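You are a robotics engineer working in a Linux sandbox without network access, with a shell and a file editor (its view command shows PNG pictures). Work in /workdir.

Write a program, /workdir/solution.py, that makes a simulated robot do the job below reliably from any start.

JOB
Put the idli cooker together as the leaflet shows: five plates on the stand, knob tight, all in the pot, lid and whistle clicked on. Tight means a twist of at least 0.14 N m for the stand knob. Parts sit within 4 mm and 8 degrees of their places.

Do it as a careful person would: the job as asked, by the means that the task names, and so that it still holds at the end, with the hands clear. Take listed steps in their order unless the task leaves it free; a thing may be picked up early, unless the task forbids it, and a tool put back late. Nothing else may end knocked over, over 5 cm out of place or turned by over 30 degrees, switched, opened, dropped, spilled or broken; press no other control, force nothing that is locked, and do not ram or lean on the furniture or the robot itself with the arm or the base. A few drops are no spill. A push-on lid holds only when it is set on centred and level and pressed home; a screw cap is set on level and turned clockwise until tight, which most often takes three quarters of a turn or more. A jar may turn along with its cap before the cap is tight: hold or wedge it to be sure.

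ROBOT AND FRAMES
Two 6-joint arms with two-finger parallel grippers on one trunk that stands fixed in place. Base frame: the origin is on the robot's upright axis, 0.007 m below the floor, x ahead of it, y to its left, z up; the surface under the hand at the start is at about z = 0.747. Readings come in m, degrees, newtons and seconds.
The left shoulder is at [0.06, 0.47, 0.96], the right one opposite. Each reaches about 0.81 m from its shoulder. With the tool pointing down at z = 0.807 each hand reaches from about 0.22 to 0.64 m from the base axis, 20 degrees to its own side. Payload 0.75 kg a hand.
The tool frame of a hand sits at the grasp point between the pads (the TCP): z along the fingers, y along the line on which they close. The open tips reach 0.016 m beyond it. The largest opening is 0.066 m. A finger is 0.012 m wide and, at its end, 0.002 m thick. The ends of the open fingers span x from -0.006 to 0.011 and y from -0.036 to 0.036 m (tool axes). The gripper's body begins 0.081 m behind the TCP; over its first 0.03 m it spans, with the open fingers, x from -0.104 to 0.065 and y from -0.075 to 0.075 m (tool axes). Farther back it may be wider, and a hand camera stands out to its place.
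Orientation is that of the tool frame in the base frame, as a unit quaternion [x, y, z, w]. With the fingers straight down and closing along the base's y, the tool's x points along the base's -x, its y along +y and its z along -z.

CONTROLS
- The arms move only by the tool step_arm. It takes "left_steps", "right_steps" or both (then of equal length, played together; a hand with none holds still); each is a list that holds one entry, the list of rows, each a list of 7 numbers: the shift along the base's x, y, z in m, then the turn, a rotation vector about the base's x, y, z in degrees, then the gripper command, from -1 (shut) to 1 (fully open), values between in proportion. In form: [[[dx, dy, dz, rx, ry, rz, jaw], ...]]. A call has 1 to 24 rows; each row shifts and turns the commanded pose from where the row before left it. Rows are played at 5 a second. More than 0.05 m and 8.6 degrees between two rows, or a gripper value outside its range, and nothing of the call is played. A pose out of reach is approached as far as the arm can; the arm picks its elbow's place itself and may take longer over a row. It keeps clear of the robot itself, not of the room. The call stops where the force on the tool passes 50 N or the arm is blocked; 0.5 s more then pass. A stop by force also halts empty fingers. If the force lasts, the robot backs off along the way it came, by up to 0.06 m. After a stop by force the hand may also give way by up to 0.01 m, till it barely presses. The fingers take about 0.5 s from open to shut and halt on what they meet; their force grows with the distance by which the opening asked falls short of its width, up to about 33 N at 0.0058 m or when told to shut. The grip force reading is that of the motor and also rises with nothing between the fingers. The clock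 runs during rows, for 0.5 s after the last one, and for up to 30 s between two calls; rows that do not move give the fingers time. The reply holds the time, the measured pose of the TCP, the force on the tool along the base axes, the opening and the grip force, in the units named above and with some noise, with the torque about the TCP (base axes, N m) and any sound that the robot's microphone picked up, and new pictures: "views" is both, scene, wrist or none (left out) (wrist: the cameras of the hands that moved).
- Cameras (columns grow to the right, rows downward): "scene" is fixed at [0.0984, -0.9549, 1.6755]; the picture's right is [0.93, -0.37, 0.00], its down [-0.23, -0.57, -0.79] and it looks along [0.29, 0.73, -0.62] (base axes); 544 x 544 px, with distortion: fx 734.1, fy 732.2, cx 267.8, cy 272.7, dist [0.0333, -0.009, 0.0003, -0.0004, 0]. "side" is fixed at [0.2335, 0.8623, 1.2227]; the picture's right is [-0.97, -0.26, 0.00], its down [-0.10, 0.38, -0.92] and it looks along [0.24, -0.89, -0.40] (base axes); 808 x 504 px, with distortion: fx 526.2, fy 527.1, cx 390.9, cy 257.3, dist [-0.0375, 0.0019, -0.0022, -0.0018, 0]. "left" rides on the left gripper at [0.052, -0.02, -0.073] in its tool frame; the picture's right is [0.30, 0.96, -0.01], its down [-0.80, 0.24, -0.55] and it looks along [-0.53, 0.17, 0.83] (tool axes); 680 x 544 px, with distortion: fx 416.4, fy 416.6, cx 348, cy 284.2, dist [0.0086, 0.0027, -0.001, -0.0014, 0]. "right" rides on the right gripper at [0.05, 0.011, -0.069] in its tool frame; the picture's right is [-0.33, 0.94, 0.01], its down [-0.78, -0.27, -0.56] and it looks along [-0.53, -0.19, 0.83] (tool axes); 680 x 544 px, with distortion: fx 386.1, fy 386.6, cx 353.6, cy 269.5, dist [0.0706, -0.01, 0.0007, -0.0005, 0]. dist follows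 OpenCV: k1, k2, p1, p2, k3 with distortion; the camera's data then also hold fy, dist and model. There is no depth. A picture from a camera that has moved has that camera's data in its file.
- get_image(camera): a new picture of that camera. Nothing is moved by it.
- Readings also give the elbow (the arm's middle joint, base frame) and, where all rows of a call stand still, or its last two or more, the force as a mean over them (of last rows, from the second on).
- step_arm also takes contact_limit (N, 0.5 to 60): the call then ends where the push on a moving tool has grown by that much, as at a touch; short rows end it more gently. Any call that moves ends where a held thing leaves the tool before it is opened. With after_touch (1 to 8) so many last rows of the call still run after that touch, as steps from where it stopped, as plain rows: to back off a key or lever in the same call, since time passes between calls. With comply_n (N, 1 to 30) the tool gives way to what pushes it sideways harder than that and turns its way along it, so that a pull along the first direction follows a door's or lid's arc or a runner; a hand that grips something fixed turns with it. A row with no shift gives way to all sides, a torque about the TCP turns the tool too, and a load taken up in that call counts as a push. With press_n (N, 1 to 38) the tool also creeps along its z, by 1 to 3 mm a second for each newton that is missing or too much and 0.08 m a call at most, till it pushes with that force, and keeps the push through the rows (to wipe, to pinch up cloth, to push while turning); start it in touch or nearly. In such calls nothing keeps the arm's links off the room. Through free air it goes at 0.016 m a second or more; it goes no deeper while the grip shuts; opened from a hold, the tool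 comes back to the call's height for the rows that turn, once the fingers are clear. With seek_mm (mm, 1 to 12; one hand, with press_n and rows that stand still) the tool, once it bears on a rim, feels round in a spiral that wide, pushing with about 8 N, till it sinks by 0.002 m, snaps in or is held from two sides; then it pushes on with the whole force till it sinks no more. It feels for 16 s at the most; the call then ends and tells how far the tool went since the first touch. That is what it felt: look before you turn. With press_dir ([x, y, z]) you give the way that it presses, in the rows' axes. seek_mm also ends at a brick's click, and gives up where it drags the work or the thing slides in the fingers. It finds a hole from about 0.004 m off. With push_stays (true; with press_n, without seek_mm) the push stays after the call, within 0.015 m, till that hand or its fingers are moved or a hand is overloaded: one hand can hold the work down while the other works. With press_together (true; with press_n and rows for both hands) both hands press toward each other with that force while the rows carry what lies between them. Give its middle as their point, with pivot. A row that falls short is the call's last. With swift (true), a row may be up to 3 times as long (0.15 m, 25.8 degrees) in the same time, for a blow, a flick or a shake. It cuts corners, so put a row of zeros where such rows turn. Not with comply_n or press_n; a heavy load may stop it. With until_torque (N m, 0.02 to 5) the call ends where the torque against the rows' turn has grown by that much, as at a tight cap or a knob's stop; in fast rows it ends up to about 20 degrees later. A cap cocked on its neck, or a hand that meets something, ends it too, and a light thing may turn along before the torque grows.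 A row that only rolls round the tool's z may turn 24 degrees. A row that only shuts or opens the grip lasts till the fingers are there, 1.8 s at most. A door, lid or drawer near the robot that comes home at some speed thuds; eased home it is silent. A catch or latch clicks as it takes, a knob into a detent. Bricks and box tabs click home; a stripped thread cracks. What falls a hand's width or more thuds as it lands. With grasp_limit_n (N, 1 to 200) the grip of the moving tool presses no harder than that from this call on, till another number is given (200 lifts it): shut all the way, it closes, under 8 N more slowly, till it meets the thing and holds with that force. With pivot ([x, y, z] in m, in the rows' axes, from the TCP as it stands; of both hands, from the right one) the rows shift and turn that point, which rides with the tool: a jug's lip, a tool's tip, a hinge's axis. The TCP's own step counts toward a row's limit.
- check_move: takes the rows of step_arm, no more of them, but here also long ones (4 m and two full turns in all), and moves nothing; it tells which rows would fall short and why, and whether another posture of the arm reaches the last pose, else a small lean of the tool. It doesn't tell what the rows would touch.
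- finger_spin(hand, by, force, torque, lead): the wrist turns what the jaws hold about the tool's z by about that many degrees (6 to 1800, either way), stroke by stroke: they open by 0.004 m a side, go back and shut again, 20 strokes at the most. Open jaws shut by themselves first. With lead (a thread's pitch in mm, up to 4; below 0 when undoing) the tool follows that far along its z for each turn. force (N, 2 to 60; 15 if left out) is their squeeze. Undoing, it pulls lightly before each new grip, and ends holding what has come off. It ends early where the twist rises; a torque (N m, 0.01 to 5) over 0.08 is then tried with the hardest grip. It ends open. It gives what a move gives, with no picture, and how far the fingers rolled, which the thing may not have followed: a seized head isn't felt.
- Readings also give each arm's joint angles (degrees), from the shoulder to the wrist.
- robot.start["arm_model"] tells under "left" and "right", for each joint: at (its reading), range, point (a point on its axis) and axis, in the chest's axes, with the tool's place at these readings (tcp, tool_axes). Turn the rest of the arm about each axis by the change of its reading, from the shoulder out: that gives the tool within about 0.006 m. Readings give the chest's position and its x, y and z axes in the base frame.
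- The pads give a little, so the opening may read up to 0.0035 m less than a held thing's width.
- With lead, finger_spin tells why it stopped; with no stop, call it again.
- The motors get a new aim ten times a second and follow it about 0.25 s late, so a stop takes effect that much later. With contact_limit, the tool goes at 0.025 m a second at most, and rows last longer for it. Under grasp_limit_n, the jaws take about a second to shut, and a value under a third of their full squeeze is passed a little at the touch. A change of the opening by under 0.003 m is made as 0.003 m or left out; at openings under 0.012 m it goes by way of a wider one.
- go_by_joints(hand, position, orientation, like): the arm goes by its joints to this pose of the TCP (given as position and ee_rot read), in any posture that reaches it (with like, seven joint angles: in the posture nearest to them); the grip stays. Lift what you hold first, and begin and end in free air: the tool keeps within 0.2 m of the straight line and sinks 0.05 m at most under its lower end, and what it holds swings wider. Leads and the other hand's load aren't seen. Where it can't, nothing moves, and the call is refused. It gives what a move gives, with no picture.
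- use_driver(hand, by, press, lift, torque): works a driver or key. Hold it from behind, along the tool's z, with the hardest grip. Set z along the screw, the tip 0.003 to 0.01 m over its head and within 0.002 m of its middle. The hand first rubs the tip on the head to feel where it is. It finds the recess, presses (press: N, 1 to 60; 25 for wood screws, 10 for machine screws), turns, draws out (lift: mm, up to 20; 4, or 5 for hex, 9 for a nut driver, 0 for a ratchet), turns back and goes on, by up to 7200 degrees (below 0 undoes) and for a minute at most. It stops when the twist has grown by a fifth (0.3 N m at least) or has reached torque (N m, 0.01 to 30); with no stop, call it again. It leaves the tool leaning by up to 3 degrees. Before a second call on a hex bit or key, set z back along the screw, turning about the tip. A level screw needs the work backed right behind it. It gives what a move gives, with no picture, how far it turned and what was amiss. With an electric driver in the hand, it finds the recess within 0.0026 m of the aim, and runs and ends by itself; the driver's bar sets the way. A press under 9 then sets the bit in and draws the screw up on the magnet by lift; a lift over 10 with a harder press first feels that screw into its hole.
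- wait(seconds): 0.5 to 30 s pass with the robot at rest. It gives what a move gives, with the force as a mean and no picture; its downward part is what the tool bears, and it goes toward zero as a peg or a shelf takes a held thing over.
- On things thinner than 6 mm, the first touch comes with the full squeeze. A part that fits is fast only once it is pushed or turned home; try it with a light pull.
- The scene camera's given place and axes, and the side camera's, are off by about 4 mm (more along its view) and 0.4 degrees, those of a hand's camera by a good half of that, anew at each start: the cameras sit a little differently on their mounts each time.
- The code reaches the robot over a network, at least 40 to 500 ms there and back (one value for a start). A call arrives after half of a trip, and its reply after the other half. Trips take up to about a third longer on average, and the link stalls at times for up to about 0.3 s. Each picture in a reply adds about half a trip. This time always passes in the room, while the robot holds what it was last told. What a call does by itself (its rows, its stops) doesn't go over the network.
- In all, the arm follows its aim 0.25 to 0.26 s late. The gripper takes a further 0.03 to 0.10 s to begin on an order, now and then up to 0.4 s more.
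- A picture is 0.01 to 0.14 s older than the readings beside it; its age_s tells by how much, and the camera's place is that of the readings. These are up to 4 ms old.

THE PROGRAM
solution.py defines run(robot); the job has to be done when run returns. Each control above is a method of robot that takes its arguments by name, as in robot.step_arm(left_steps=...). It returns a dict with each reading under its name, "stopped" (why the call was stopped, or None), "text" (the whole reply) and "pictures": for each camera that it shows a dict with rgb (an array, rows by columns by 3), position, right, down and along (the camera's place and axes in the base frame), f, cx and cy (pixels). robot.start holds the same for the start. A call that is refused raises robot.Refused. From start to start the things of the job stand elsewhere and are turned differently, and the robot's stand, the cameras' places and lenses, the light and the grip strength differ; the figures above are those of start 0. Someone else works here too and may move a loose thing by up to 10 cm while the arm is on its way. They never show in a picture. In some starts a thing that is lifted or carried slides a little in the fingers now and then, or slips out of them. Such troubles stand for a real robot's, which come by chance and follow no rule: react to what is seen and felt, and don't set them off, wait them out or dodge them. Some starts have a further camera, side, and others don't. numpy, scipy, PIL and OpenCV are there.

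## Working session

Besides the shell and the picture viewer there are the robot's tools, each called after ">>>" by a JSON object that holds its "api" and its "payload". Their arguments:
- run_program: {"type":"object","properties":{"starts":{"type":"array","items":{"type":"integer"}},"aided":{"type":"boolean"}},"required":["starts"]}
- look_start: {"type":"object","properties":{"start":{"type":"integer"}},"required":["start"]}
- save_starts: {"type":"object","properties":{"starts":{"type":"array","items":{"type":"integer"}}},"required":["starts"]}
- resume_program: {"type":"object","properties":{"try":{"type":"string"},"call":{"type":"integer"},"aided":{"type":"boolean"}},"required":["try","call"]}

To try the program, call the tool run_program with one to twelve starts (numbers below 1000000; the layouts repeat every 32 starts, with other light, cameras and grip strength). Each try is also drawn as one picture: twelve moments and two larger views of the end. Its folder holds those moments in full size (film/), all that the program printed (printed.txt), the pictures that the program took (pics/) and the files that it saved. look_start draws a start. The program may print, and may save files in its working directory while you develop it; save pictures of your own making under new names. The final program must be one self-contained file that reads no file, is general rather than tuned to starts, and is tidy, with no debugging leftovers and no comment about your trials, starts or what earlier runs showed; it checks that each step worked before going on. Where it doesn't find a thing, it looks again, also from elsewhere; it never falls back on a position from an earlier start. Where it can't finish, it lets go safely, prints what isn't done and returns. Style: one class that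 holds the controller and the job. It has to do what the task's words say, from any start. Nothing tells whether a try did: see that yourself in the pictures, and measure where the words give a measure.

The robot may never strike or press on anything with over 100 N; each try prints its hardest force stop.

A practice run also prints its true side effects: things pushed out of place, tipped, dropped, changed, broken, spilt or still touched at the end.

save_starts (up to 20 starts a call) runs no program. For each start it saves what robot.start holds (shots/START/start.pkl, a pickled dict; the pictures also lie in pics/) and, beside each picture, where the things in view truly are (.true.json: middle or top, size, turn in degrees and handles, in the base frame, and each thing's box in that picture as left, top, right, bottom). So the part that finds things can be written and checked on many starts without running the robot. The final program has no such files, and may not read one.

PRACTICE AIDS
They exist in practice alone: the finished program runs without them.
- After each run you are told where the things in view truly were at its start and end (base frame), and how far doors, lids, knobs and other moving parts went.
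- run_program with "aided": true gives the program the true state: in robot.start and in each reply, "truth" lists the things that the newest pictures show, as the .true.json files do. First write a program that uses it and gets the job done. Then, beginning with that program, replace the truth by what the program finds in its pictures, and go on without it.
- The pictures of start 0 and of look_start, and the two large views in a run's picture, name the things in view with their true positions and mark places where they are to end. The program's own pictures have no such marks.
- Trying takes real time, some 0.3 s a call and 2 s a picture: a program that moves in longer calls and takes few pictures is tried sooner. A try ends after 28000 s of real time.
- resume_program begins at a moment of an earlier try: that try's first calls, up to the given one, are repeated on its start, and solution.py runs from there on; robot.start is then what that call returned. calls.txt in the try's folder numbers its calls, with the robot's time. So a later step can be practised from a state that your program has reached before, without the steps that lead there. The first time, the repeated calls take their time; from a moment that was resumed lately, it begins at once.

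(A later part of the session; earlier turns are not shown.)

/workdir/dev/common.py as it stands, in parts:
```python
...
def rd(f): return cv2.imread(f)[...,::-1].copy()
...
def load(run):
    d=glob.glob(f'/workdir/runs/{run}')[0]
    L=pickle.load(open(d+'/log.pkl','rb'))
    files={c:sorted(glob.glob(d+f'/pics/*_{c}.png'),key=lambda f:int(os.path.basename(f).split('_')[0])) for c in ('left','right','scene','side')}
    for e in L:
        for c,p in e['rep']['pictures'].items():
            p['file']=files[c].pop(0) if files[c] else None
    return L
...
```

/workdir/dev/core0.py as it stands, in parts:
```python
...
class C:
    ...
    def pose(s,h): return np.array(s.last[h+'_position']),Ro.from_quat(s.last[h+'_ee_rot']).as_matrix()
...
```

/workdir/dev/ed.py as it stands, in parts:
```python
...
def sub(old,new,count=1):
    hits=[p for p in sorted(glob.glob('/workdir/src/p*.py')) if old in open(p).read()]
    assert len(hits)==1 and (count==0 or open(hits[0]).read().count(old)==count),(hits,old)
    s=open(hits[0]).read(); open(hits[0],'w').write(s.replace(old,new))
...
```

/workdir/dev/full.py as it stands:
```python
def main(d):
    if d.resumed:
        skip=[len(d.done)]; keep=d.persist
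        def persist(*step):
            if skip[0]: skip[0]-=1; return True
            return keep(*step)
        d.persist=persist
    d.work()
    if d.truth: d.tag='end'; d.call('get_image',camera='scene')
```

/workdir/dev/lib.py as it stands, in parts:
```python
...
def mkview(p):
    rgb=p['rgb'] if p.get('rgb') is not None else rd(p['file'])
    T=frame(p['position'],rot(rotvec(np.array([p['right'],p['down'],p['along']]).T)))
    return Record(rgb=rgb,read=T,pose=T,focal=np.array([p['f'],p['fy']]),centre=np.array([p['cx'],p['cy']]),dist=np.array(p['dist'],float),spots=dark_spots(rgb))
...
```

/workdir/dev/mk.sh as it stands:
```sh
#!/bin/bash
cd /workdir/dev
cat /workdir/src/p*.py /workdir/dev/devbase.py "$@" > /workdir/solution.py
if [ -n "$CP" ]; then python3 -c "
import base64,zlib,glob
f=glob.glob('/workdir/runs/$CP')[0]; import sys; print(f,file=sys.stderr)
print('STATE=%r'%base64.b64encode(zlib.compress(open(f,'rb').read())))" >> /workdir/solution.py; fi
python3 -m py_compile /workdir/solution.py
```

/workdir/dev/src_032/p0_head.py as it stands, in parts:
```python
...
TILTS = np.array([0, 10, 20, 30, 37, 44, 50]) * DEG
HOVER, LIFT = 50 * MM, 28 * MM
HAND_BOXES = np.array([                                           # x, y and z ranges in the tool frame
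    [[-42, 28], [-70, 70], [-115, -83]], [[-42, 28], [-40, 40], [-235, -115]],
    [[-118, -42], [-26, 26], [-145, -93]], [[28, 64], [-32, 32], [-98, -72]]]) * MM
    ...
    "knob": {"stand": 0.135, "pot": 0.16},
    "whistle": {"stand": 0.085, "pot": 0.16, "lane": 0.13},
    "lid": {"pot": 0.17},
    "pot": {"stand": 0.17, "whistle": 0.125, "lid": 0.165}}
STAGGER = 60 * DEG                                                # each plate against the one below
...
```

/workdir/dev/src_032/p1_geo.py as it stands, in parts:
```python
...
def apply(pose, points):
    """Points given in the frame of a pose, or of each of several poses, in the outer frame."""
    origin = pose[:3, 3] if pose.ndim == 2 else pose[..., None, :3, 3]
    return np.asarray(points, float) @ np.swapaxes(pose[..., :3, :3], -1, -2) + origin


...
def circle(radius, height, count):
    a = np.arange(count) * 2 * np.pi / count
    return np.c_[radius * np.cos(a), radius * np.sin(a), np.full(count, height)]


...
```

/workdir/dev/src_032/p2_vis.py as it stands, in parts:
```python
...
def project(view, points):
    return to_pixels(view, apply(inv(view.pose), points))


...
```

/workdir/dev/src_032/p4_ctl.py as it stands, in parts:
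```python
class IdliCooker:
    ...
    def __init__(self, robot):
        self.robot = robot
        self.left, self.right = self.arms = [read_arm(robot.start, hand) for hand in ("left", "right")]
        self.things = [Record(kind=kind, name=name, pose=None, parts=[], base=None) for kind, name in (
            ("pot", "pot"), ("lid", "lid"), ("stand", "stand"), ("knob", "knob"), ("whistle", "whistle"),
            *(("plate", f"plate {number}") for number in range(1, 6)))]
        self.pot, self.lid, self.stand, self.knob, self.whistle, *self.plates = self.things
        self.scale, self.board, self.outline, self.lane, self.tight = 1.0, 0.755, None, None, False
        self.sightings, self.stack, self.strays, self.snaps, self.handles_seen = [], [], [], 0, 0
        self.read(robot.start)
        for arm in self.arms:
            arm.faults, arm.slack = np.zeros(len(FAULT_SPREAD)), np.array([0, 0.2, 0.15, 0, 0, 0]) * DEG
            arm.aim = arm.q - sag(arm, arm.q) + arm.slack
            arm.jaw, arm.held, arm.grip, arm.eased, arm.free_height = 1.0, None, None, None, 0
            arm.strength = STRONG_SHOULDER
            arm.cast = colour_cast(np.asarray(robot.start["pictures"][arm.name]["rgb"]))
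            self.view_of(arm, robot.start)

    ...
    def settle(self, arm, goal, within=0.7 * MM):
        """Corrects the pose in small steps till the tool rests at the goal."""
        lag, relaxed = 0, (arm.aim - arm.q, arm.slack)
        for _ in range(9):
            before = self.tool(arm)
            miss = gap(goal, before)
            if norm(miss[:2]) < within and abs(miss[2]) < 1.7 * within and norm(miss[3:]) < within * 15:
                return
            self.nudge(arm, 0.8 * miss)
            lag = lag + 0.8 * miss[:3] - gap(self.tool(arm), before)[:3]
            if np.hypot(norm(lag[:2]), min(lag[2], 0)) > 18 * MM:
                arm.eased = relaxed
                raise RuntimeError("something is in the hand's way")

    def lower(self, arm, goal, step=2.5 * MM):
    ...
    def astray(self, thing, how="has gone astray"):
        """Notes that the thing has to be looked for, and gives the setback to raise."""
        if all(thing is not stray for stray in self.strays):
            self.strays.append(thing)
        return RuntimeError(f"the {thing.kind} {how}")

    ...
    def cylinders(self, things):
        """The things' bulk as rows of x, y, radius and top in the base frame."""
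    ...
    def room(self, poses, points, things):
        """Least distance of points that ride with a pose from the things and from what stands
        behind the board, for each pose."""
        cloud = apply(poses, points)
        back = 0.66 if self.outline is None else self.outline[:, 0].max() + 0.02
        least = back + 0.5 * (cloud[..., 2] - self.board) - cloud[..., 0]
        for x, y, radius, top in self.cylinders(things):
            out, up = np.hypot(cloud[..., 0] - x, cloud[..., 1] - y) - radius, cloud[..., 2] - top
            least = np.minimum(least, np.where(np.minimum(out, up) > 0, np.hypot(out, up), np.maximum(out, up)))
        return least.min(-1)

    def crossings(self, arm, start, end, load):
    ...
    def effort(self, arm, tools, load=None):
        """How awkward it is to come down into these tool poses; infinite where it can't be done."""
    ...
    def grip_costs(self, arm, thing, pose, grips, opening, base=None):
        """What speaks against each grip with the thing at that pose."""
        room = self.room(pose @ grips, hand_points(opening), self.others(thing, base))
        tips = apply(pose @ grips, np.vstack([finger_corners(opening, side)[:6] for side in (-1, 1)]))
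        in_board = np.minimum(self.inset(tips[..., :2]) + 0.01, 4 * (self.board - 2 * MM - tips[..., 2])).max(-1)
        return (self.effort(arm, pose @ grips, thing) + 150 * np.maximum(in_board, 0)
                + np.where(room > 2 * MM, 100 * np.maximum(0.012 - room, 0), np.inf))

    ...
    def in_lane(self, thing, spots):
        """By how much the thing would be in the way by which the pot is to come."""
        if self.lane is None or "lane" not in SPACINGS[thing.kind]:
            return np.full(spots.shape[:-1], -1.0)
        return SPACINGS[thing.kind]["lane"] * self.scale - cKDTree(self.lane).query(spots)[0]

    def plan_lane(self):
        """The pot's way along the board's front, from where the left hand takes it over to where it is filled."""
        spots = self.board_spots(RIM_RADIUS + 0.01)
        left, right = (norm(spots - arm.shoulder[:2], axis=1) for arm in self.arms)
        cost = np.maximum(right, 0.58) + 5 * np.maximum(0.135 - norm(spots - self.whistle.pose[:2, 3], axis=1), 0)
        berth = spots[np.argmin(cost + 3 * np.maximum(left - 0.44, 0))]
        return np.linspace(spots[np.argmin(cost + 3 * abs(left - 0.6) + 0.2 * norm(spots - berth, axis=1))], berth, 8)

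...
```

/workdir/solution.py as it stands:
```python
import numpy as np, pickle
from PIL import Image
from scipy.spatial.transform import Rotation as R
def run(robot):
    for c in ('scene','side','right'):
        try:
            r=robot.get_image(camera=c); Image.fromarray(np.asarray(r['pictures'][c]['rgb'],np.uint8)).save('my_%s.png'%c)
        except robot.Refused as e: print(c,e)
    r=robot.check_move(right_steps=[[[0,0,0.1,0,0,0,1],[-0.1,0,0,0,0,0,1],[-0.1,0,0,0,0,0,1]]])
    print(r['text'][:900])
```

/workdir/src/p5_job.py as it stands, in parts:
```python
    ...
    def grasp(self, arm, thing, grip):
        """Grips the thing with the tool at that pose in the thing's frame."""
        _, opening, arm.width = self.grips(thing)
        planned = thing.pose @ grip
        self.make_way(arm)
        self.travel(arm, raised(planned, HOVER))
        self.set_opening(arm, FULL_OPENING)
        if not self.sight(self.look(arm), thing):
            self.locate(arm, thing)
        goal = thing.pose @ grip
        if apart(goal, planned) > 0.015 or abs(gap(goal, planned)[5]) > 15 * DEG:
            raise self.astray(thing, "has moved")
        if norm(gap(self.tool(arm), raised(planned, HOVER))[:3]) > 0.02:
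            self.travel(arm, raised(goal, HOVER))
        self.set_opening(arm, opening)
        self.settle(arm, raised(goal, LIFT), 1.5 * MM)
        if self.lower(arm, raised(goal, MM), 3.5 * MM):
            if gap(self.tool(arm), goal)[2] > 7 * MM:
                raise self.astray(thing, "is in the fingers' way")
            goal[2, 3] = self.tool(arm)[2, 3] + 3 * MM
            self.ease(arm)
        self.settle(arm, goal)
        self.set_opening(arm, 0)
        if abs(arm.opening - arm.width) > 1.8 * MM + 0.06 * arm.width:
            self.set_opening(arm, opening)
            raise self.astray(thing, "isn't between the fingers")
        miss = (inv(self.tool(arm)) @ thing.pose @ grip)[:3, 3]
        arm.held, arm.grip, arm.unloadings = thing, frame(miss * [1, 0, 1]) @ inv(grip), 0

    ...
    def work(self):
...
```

View /workdir/dev/m0.png

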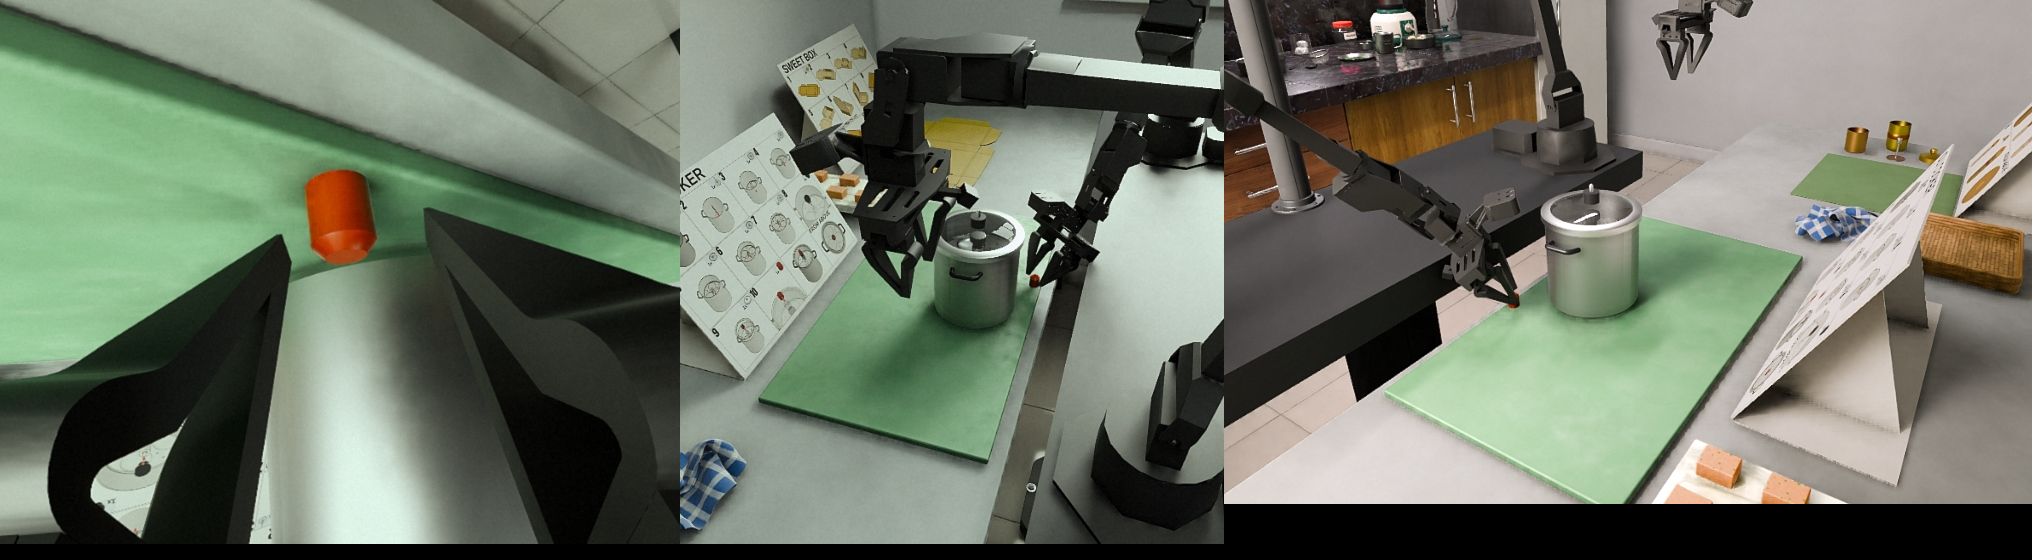

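```bash
cd /workdir/dev && cat > t1.py <<'E'
from lib import *
import json
L=load('032_start74'); P=L[0]['rep']['pictures']
def ray(c,px):
    p=P[c]; K=np.array([[p['f'],0,p['cx']],[0,p['fy'],p['cy']],[0,0,1]]); u=cv2.undistortPoints(np.array([[px]],float),K,np.array(p['dist']))[0,0]
    d=np.array([p['right'],p['down'],p['along']]).T@np.r_[u,1]; return np.array(p['position']),d
def line(c,px):
    o,d=ray(c,px); return o[[0,2]],d[[0,2]]
for a,b in (((1643-1224,149),(1101-680,112)),((1,375),(1031-680,543))):
    o1,d1=line('side',a); o2,d2=line('scene',b)
    t=np.linalg.solve(np.c_[d1,-d2],o2-o1); print(1e3*(o1+t[0]*d1),o1,o2,d1/d1[1],d2/d2[1])
    for z in (0.88,0.89,0.9): print(z,[round((o+d*(z-o[1])/d[1])[0],3) for o,d in((o1,d1),(o2,d2))])
print(L[0]['rep']['arm_model']['left']['point'])
E
python3 t1.py
```

```text
[226.54 872.46] [0.84 1.27] [0.16 1.4 ] [1.51 1.  ] [-0.12  1.  ]
0.88 [np.float64(0.238), np.float64(0.226)]
0.89 [np.float64(0.253), np.float64(0.224)]
0.9 [np.float64(0.268), np.float64(0.223)]
[166.74 828.81] [0.84 1.27] [0.16 1.4 ] [1.5 1. ] [-0.01  1.  ]
0.88 [np.float64(0.244), np.float64(0.166)]
0.89 [np.float64(0.259), np.float64(0.166)]
0.9 [np.float64(0.274), np.float64(0.166)]
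[[0.06, 0.47, -0.048], [0.06, 0.47, 0.0], [0.06, 0.47, 0.0], [0.1087, 0.4133, 0.2966], [0.2341, 0.2674, 0.3512], [0.2968, 0.1945, 0.3785], [0.2962, 0.1952, 0.2737]]
```

```bash
cd /workdir/dev && cat > t1.py <<'E'
from lib import *
L=load('032_start74'); P=L[0]['rep']['pictures']
ims=[]
for c in('scene','side'):
    p=dict(P[c]); p['rgb']=rd('/workdir/runs/033_start74/my_%s.png'%c); v=mkview(p); im=cv2.resize((255*(v.rgb/255.)**.6).astype(np.uint8),None,fx=1.4,fy=1.4)
    print(p['position'])
    for (x,z),col in(((.15,.89),(255,0,0)),((.17,.89),(0,255,0)),((.19,.89),(0,0,255))):
        for q in project(v,np.array([[x,y,z] for y in np.linspace(-.6,.6,25)])): cv2.circle(im,tuple((q*1.4).astype(int).tolist()),1,col,-1)
    ims.append(im[:705])
cv2.imwrite('m0.png',np.hstack([ims[0][:,350:],ims[1][:,:700]])[...,::-1])
E
python3 t1.py
```

```text
[0.16 0.91 1.4 ]
[ 0.84 -0.55  1.27]
```

View /workdir/dev/m0.png

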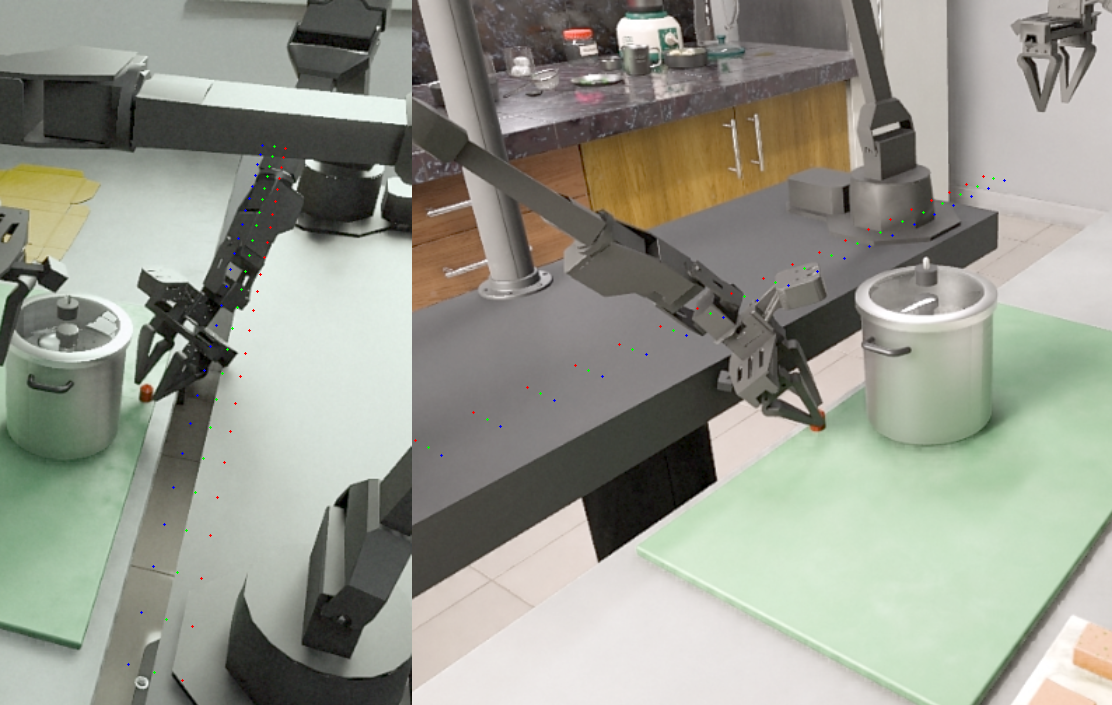

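```bash
cd /workdir/dev && cat ed.py | head -30; cat > e_tmp.py <<'E'
from ed import *
sub('''HOVER, LIFT = 50 * MM, 28 * MM
''','''HOVER, LIFT = 50 * MM, 28 * MM
TRUNK_EDGE = np.array([118, -117]) * MM                           # ahead of the shoulders and above them
''')
sub('''        """Least distance of points that ride with a pose from the things and from what stands
        behind the board, for each pose."""
        cloud = apply(poses, points)
        back = 0.66 if self.outline is None else self.outline[:, 0].max() + 0.02
        least = back + 0.5 * (cloud[..., 2] - self.board) - cloud[..., 0]
        for x, y, radius, top in self.cylinders(things):
            out, up = np.hypot(cloud[..., 0] - x, cloud[..., 1] - y) - radius, cloud[..., 2] - top
            least = np.minimum(least, np.where(np.minimum(out, up) > 0, np.hypot(out, up), np.maximum(out, up)))
        return least.min(-1)
''','''        """Least distance of points that ride with a pose from the things, from the robot's trunk
        and from what stands behind the board, for each pose."""
        def off_edge(out, up):
            return np.where(np.minimum(out, up) > 0, np.hypot(out, up), np.maximum(out, up))

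        xs, ys, zs = np.moveaxis(apply(poses, points), -1, 0)
        back = 0.66 if self.outline is None else self.outline[:, 0].max() + 0.02
        front, deck = self.left.shoulder[::2] + TRUNK_EDGE
        least = np.minimum(back + 0.5 * (zs - self.board) - xs, off_edge(xs - front, zs - deck))
        for x, y, radius, top in self.cylinders(things):
            least = np.minimum(least, off_edge(np.hypot(xs - x, ys - y) - radius, zs - top))
        return least.min(-1)
''')
sub('''            arm.strength = STRONG_SHOULDER
''','''            arm.strength, arm.blocked = STRONG_SHOULDER, []
''')
sub('''                arm.eased = relaxed
                raise''','''                arm.eased = relaxed
                arm.blocked.append(goal)
                raise''')
sub('''        return (self.effort(arm, pose @ grips, thing) + 150 * np.maximum(in_board, 0)
''','''        blocked = sum(norm((pose @ grips - tool)[..., :2, :] * [1, 1, 1, 20], axis=(-2, -1)) < 0.5 for tool in arm.blocked)
        return (self.effort(arm, pose @ grips, thing) + 150 * np.maximum(in_board, 0) + blocked
''')
sub('''> 7 * MM:
                raise self.astray(thing, "is in the fingers' way")''','''> 7 * MM:
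                arm.blocked.append(goal)
                raise self.astray(thing, "is in the fingers' way")''')
E
python3 e_tmp.py; cat ideal.py
```

```text
import glob,re
def sub(old,new,count=1):
    hits=[p for p in sorted(glob.glob('/workdir/src/p*.py')) if old in open(p).read()]
    assert len(hits)==1 and (count==0 or open(hits[0]).read().count(old)==count),(hits,old)
    s=open(hits[0]).read(); open(hits[0],'w').write(s.replace(old,new))
def redef(new):
    """replaces the function or method named in the first def of the text"""
    new=new.lstrip('\n'); ind,name=re.match(r'( *)def (\w+)',new).groups()
    for p in sorted(glob.glob('/workdir/src/p*.py')):
        s=open(p).read(); m=re.search(r'^%sdef %s\(.*?\n(?=\n+%s\S|\n+\S|\Z)'%(ind,name,ind),s,re.S|re.M)
        if m: open(p,'w').write(s[:m.start()]+new+s[m.end():]); return
    raise KeyError(name)
from lib import *
import os,sys,time,io,contextlib,traceback
def layout(s):
    T=truth(s)
    if s<8: T=T+[t for t in truth(s+32) if not any(u['name']==t['name'] and norm(np.array(u['centre'][:2])-t['centre'][:2])<.06 for u in T if 'centre' in u) and 'centre' in t]
    return T
class Ideal(IdliCooker):
    def __init__(s,n,seed=0):
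        st=start(n); super().__init__(Fake(st)); s.robot.Refused=EOFError; s.log=[]; s.n=n; s.rng=np.random.default_rng(seed+n); s.seed=seed
    def survey(s):
        T=layout(s.n); b=[t for t in T if t['name']=='green board'][0]; s.board=b['foot_top_z'][1]
        s.outline=apply(upright(b['centre'],np.radians(b['yaw'])),np.array([[1,1,0],[-1,1,0],[-1,-1,0],[1,-1,0]])*b['size']/2)[:,:2].astype(np.float32)
        for t in T:
            if t['name'] in KIND:
                free=[x for x in s.things if x.kind==KIND[t['name']] and x.pose is None]
                if free: free[0].pose=upright([*t['centre'][:2],s.board],s.rng.uniform(0,6.28) if t['name']=='idli plate' else np.radians(t['yaw']))
        for t in s.things:
            if t.pose is None:
                t.pose=frame([.4,.2,s.board]); sp,room=s.free_spots(t); s.log.append('(+%s)'%t.kind)
                if not len(sp): t.pose=frame([.35,s.outline[:,1].max()+.03,s.board]); continue
                t.pose=frame([*sp[np.argmin(norm(sp-[.33,.25],axis=1))],s.board])
        s.park(s.right); s.lane=s.plan_lane()
    def review(s):
        if os.environ.get('WEAK') and s.stand.base: s.left.strength=s.right.strength=float(os.environ['WEAK'])
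    def twist_tight(s,*a): return True
    def end_stroke(s): s.left.q[5]=STROKE; s.left.opening=.066; return 1
    def grasp(s,arm,t,g):
        if s.seed and s.rng.random()<.07 and not t.base and not getattr(s,'moved',0):
            for _ in range(20):
                a=s.rng.uniform(0,6.28); p=frame(s.rng.uniform(.03,.1)*np.array([np.cos(a),np.sin(a),0]))@t.pose
                if s.room(p,s.skin(t),s.others(t))>.004 and s.inset(p[:2,3])>0.01:
                    s.move(t,p); s.moved=1; s.log.append('(mv %s)'%t.kind); raise RuntimeError('moved')
        super().grasp(arm,t,g)
    def tool(s,arm): return chain(arm,arm.q)[0]
    def trace(s,arm,poses,speed,**k):
        q=joints_for(arm,poses); arm.q=q[-1]
        if leeway(arm,q).min()<-2*DEG: s.log.append('!lee%.0f'%(leeway(arm,q).min()/DEG))
        s.top=poses[:,2,3].max()-poses[-1,2,3]
        pts=hand_points(arm.opening)
        if arm.held and speed>.07: pts=np.vstack([pts,apply(arm.grip,s.skin(arm.held))])
        r=s.room(poses,pts,s.others(arm.held)).min()
        if r<.002 and speed>.07: s.log.append('!room%.0f'%(r*1e3))
        return True
    def settle(s,arm,goal,within=0): s.straight(arm,goal,.01)
    def lower(s,arm,goal,step=0):
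        f=sys._getframe(1); name=f.f_code.co_name; s.straight(arm,goal,.01)
        if name=='thread_plate' and step>0 and s.stack: s.straight(arm,s.over(s.stand,f.f_locals['seat'],f.f_locals['turn']),.01)
        if name=='put_down': s.straight(arm,raised(goal,.016),.01)
        if name=='click_on': s.snaps+=1; s.straight(arm,raised(goal,.008),.01)
        return name in('put_down','start_knob','unload') or name=='thread_plate' and step>0
    def press(s,arm,f): s.snaps+=1
    def roll(s,arm,a,st,**k): arm.q[5]=a; return not k
    def call(s,*a,**k): return {'left_torque':[0,0,1]}
    def set_opening(s,arm,o): arm.opening=o or arm.width
    def look(s,arm): return Record(clear=None)
    def sight(s,view,*a): return view is not None
    def spot(s,view,t): return Record(pose=s.face(t).pose)
    def check_grip(s,arm): s.move(arm.held,s.tool(arm)@arm.grip); return s.look(arm)
    def take(s,arm,t,g):
        q=joints_for(arm,t.pose@g); s.log.append('%s:%s%d'%(arm.name[0].upper(),t.kind[:2],round(np.arccos(-g[2,2])/DEG))); super().take(arm,t,g)
    def put_down(s,arm,pose):
        r=s.route(arm,s.tool(arm),raised(pose,.028)@inv(arm.grip),arm.held,arm.grip); h=0 if r is None else r[:,2,3].max()-r[-1,2,3]
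        s.log[-1]+='>'+('^%d'%round(h*100) if h>.01 else ''); super().put_down(arm,pose)
import lib
lib.match=lambda view,kind,guess,*a:Record(pose=guess,sure=True)
def one(a):
    n,seed=a; t0=time.time(); d=Ideal(n,seed); o=io.StringIO()
    with contextlib.redirect_stdout(o):
        try: d.work()
        except Exception: print(traceback.format_exc()[-500:])
    m=list(dict.fromkeys(o.getvalue().replace('Setback: moved.\n','').replace('The idli cooker is put together.','').strip().split('\n')))
    return '%d %ds %s %s'%(n,time.time()-t0,' '.join(d.log).replace('L:','')[:150],' '.join(m)[:(500 if 'File' in o.getvalue() else 110)])
if __name__=='__main__':
    from multiprocessing import Pool
    with Pool(2) as p:
        for r in p.imap(one,[(n,int(sys.argv[2]) if len(sys.argv)>2 else 0) for n in eval(sys.argv[1])]):
            if len(sys.argv)<4 or '!' in r or 'Set' in r or 'File' in r: print(r,flush=True)
```

```bash
cd /workdir/dev && timeout 570 python3 ideal.py "range(32)" > ideal_a.txt 2>&1; sed -E 's/ (R:)?pl[0-9>^]*//g' ideal_a.txt | cut -c1-130
```

```text
0 27s st10> kn0>^3 kn0 st0> R:po0>^3 po0> st0 R:li0> li10 wh0 
1 21s st10> kn0 st0> R:po44> st0 R:li0> li10 R:wh30> wh0 
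2 26s st10> kn0 st0> R:po10>^3 st0 R:li0> li20 wh0 
3 28s R:wh0>^3 st20>^3 kn0 R:po20> st0 R:li0> li20 wh0 
4 32s st30>^3 kn0 R:po37> st0 R:li0> li30 wh0 
5 21s st0>^3 kn0 wh0> R:po30>^3 st0 li20 wh0 
6 14s st0>^3 kn0 R:po37>^3 st0 li30 wh0 
7 17s st10>^3 kn0 wh0> R:po50> st0 li10 wh0 
8 24s kn0 st0> wh0> R:po30>^3 st0 li20 wh0 
9 23s st20>^3 kn0 R:po0> po0> st0 R:li0> li10 wh30> wh0 
10 19s st0> kn0 R:po37> st0 li30 R:wh30> wh0 
11 34s R:st30> kn0>^3 kn0 st0> R:po0> po10> st0 R:li10> li10 wh0 
12 28s st20> kn0> R:po0> kn0 st0> R:po0>^3 po0> st0 R:li0> li10 R:wh0> wh0 
13 17s st0>^3 kn0 wh0> R:po30> po0> st0 li30 wh0 
14 28s kn0>^3 kn0 st0> wh0> R:po37> st0 li20 wh0 
15 23s R:kn20> kn0 st0> wh0> R:po37> st0 li30 wh0 !room1 
16 22s kn0 st0> wh0> R:po30> st0 li20 wh0 
17 26s st10> R:kn10> kn0 st0> R:po0>^3 po0> st0 R:li0> li10 wh0 
18 15s kn0 st0> R:po37>^3 st0 li30 R:wh30> wh0 
19 20s st0>^3 kn0 wh0> R:po44> st0 li30 wh0 
20 23s st0> R:kn10>^3 kn0 st0> wh0> R:po37>^3 st0 li20 wh0 
21 23s st10>^3 kn0 R:po37> st0 R:li0> li44>^8 li10 wh10 
22 14s kn0 st0> R:po44> st0 li30 wh20 
23 23s st20>^3 kn0 wh0> R:po0> po0> st0 R:li0> li10 wh0 
24 34s R:wh0> st0>^3 R:kn0> kn0 R:po10> st0 R:li0> li20 wh30>^10 wh0 
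25 21s st0>^3 !room-4 kn0 wh0> R:po37>^3 st0 li20 wh0 
26 16s st0>^3 kn0 R:po37>^3 st0 li30 wh10 
27 27s kn0>^3 kn0 st0> wh0> R:po37> st0 li10 wh0 
28 30s kn0 st0> wh0> R:po30>^3 st0 li20 wh0 
29 20s kn0 st0> R:po30>^3 po0> st0 li20 wh0 
30 29s st30>^3 kn0 R:po0> po50>^8 st0 R:li10> li10 wh0 
31 36s R:st20> R:kn0> kn10>^10 kn0 st0> R:po0> po0> st0 R:li0> li10 wh0 
```

```bash
cd /workdir/dev && cat > e_tmp.py <<'E'
from ed import *
sub('''"whistle": {"stand": 0.085, "pot": 0.16, "lane": 0.13},''','''"whistle": {"stand": 0.085, "pot": 0.16, "lane": 0.165},''')
sub('''"whistle": 0.125, "lid": 0.165}}''','''"whistle": 0.14, "lid": 0.165}}''')
sub('''        cost = np.maximum(right, 0.58) + 5 * np.maximum(0.135 - norm(spots - self.whistle.pose[:2, 3], axis=1), 0)
''','''        cost = np.maximum(right, 0.58)
''')
E
python3 e_tmp.py; timeout 570 python3 ideal.py "range(32)" > ideal_a.txt 2>&1; sed -E 's/ (R:)?pl[0-9>^]*//g' ideal_a.txt | cut -c1-130
```

```text
0 31s st10> kn0>^3 kn0 st0> wh0> R:po0>^3 po0> st0 R:li0> li10 wh0 
1 22s st10> kn0 st0> wh0> R:po44> st0 R:li0> li10 wh0 
2 29s st10> kn0 st0> wh10> R:po10>^3 st0 R:li0> li20 wh0 
3 30s R:wh0>^3 st20>^3 kn0 wh0> R:po20> st0 R:li0> li10 wh0 
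4 23s st30>^3 kn0 R:wh0> wh30> R:po37> st0 R:li0> li10 wh10 
5 22s st0>^3 kn0 wh0> R:po30>^3 st0 li20 wh0 
6 18s st0>^3 kn0 wh0> R:po37>^3 st0 li30 wh0 
7 16s st10>^3 kn0 wh0> R:po50> st0 li10 wh0 
8 23s kn0 st0> wh0> R:po30>^3 st0 li20 wh0 
9 27s st20> R:kn0> kn0 st0> wh10> R:po30> st0 R:li0> li10 wh0 
10 23s st0> kn0 wh0> R:po20>^3 st0 li30 wh0 
11 36s R:st30> kn0>^3 kn0 st0> R:wh0> wh20> R:po0> po0> st0 R:li0> li10 wh10 
12 29s st20> kn0> R:po0> kn0 st0> R:po0>^3 po0> st0 R:li0> li10 R:wh0> wh0 
13 18s st0>^3 kn0 wh0> R:po30> po0> st0 li30 wh0 
14 29s kn0>^3 kn0 st0> wh0> R:po30> st0 li20 wh0 
15 22s R:kn20> kn0 st0> wh0> R:po37> st0 li30 wh0 
16 23s kn0 st0> wh0> R:po30> st0 li20 wh0 
17 24s st10> R:kn10> kn0 st0> wh0> R:po30> st0 R:li0> li10 wh0 
18 19s kn0 st0> wh10> R:po37> st0 li30 wh0 
19 27s st0> kn0> kn0 wh0> R:po44> st0 li30 wh0 
20 24s st0> R:kn10>^3 kn0 st0> wh10> R:po37>^3 st0 li20 wh0 
21 20s st10>^3 kn0 wh10> R:po37> st0 R:li0> li10 wh0 
22 21s kn0 st0> wh0> R:po44> st0 li30 wh0 
23 21s st20>^3 kn0 wh0> R:po30> st0 R:li0> li10 wh0 
24 27s wh10>^3 st0> kn10>^6 kn0 st0> R:po10> st0 R:li0> li10 wh0 
25 21s st0>^3 !room-4 kn0 wh0> R:po37>^3 st0 li20 wh0 
26 22s st0>^3 kn0 wh10> R:po37> st0 li30 wh0 
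27 28s kn0>^3 kn0 st0> wh0> R:po37> st0 li10 wh0 
28 32s kn0 st0> wh0> R:po30>^3 st0 li20 wh0 
29 25s kn0 st0> wh0> R:po20>^3 st0 li20 wh0 
30 25s st30>^3 kn0 wh0> wh37>^3 R:po0 !room2> po0> st0 R:li0> li10 wh10 
31 37s R:st20> R:kn0> kn10>^10 kn0 st0> wh44>^5 R:po0 !room-6> po0> st0 R:li0> li10 wh10 
```

```bash
cd /workdir/dev && cat > t1.py <<'E'
from ideal import *
class V(Ideal):
    def bring_pot(s):
        print(s.n,'before',[(t.name,(t.pose[:2,3]*1e3).round().tolist()) for t in (s.pot,s.lid,s.stand,s.whistle)],'lane',(s.plan_lane()[[0,-1]]*1e3).round().tolist(),'board',(s.outline.min(0)*1e3).round(),(s.outline.max(0)*1e3).round()); super().bring_pot()
    def put_down(s,arm,pose):
        if s.tight: print(s.n,'  ',s.log[-1],(pose[:2,3]*1e3).round())
        super().put_down(arm,pose)
def f(n): V(n).work()
from multiprocessing import Pool
with Pool(2) as p: p.map(f,eval(sys.argv[1]))
E
python3 t1.py "[4,11,30,31]" | sort -s -n -k1,1
```

```text
The idli cooker is put together.
The idli cooker is put together.
The idli cooker is put together.
The idli cooker is put together.
4 before [('pot', [540.0, -233.0]), ('lid', [325.0, -233.0]), ('stand', [540.0, 270.0]), ('whistle', [315.0, 6.0])] lane [[420.0, -10.0], [380.0, 170.0]] board [ 250. -350.] [668. 352.]
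4    R:wh0 [300. -80.]
4    L:wh30 [560. 160.]
4    R:po37 [360. 150.]
4    R:li0 [350. -40.]
11 before [('pot', [566.0, -228.0]), ('lid', [337.0, -284.0]), ('stand', [410.0, 80.0]), ('whistle', [329.0, -25.0])] lane [[420.0, -10.0], [400.0, 190.0]] board [ 262. -356.] [698. 370.]
11    L:st0 [570. 280.]
11    R:wh0 [320. -90.]
11    L:wh20 [560. 170.]
11    R:po0 [370.  30.]
11    L:po0 [380. 190.]
11    R:li0 [360. -30.]
30 before [('pot', [554.0, -224.0]), ('lid', [388.0, -272.0]), ('stand', [550.0, 290.0]), ('whistle', [336.0, -25.0])] lane [[420.0, -10.0], [400.0, 190.0]] board [ 307. -333.] [661. 361.]
30    L:wh0 [350. 330.]
30    L:wh37 [570. 190.]
30    !room2 [380.  40.]
30    L:po0 [380. 190.]
30    R:li0 [380. -20.]
31 before [('pot', [562.0, -246.0]), ('lid', [345.0, -303.0]), ('stand', [380.0, 70.0]), ('whistle', [277.0, 30.0])] lane [[420.0, -10.0], [380.0, 170.0]] board [ 277. -362.] [653. 300.]
31    L:st0 [560. 230.]
31    L:wh44 [550. 140.]
31    !room-6 [360.  10.]
31    L:po0 [360. 170.]
31    R:li0 [360. -30.]
```

```bash
cd /workdir/dev && cat > e_tmp.py <<'E'
from ed import *
sub('''"pot": 0.16, "lane": 0.165},''','''"pot": 0.16, "lane": 0.13},''')
sub('''        return SPACINGS[thing.kind]["lane"] * self.scale - cKDTree(self.lane).query(spots)[0]
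''','''        return np.maximum(SPACINGS[thing.kind]["lane"] * self.scale - cKDTree(self.lane).query(spots)[0],
                          SPACINGS[thing.kind]["pot"] * self.scale - norm(spots - self.lane[-1], axis=-1))
''')
E
python3 e_tmp.py; timeout 570 python3 ideal.py "range(32)" > ideal_a.txt 2>&1; sed -E 's/ (R:)?pl[0-9>^]*//g; s/ [0-9]+s .*kn0 / /' ideal_a.txt | cut -c1-130
```

```text
0 st0> R:po0>^3 po0> st0 R:li0> li10 wh0 
1 st0> wh0> R:po44> st0 R:li0> li10 wh0 
2 st0> wh10> R:po10>^3 st0 R:li0> li20 wh0 
3 wh0> R:po20> st0 R:li0> li10 wh0 
4 R:wh0> wh20> R:po37> st0 R:li0> li10 wh0 
5 wh0> R:po30>^3 st0 li20 wh0 
6 R:po37>^3 st0 li30 wh0 
7 wh0> R:po50> st0 li10 wh0 
8 st0> wh0> R:po30>^3 st0 li20 wh0 
9 st0> wh0> R:po30> st0 R:li0> li10 wh0 
10 wh0> R:po20>^3 st0 li30 wh0 
11 st0> wh10> wh30> R:po0> po0> st0 R:li0> li10 wh0 
12 st0> R:po0>^3 po0> st0 R:li0> li10 R:wh0> wh0 
13 wh0> R:po37> po0> st0 li30 wh0 
14 st0> wh0> R:po30> st0 li20 wh0 
15 st0> wh0> R:po37> st0 li30 wh0 
16 st0> wh0> R:po30> st0 li20 wh0 
17 st0> wh0> R:po30> st0 R:li0> li10 wh0 
18 st0> wh10> R:po37> st0 li30 wh0 
19 wh0>^3 R:po44> st0 li30 wh0 
20 st0> wh10> R:po37>^3 st0 li20 wh0 
21 wh10> R:po37> st0 R:li0> li10 wh0 
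22 st0> wh0> R:po44> st0 li30 wh0 
23 wh0> R:po0> po0> st0 R:li0> li10 wh0 
24 st0> R:po10> st0 R:li0> li10 wh0 
25 wh0> R:po37>^3 st0 li20 wh0 
26 wh10> R:po37> st0 li30 wh0 
27 st0> wh0> R:po37> st0 li10 wh0 
28 st0> wh0> R:po30>^3 st0 li20 wh0 
29 st0> wh0> R:po20>^3 st0 li20 wh0 
30 wh0> wh10> R:po0> po0> st0 R:li0> li10 wh0 
31 st0> R:po0> po0> st0 R:li0> li10 wh0 
```

```bash
cd /workdir/dev && ./mk.sh full.py && cp -r ../src src_034
```

```text
(no output)
```

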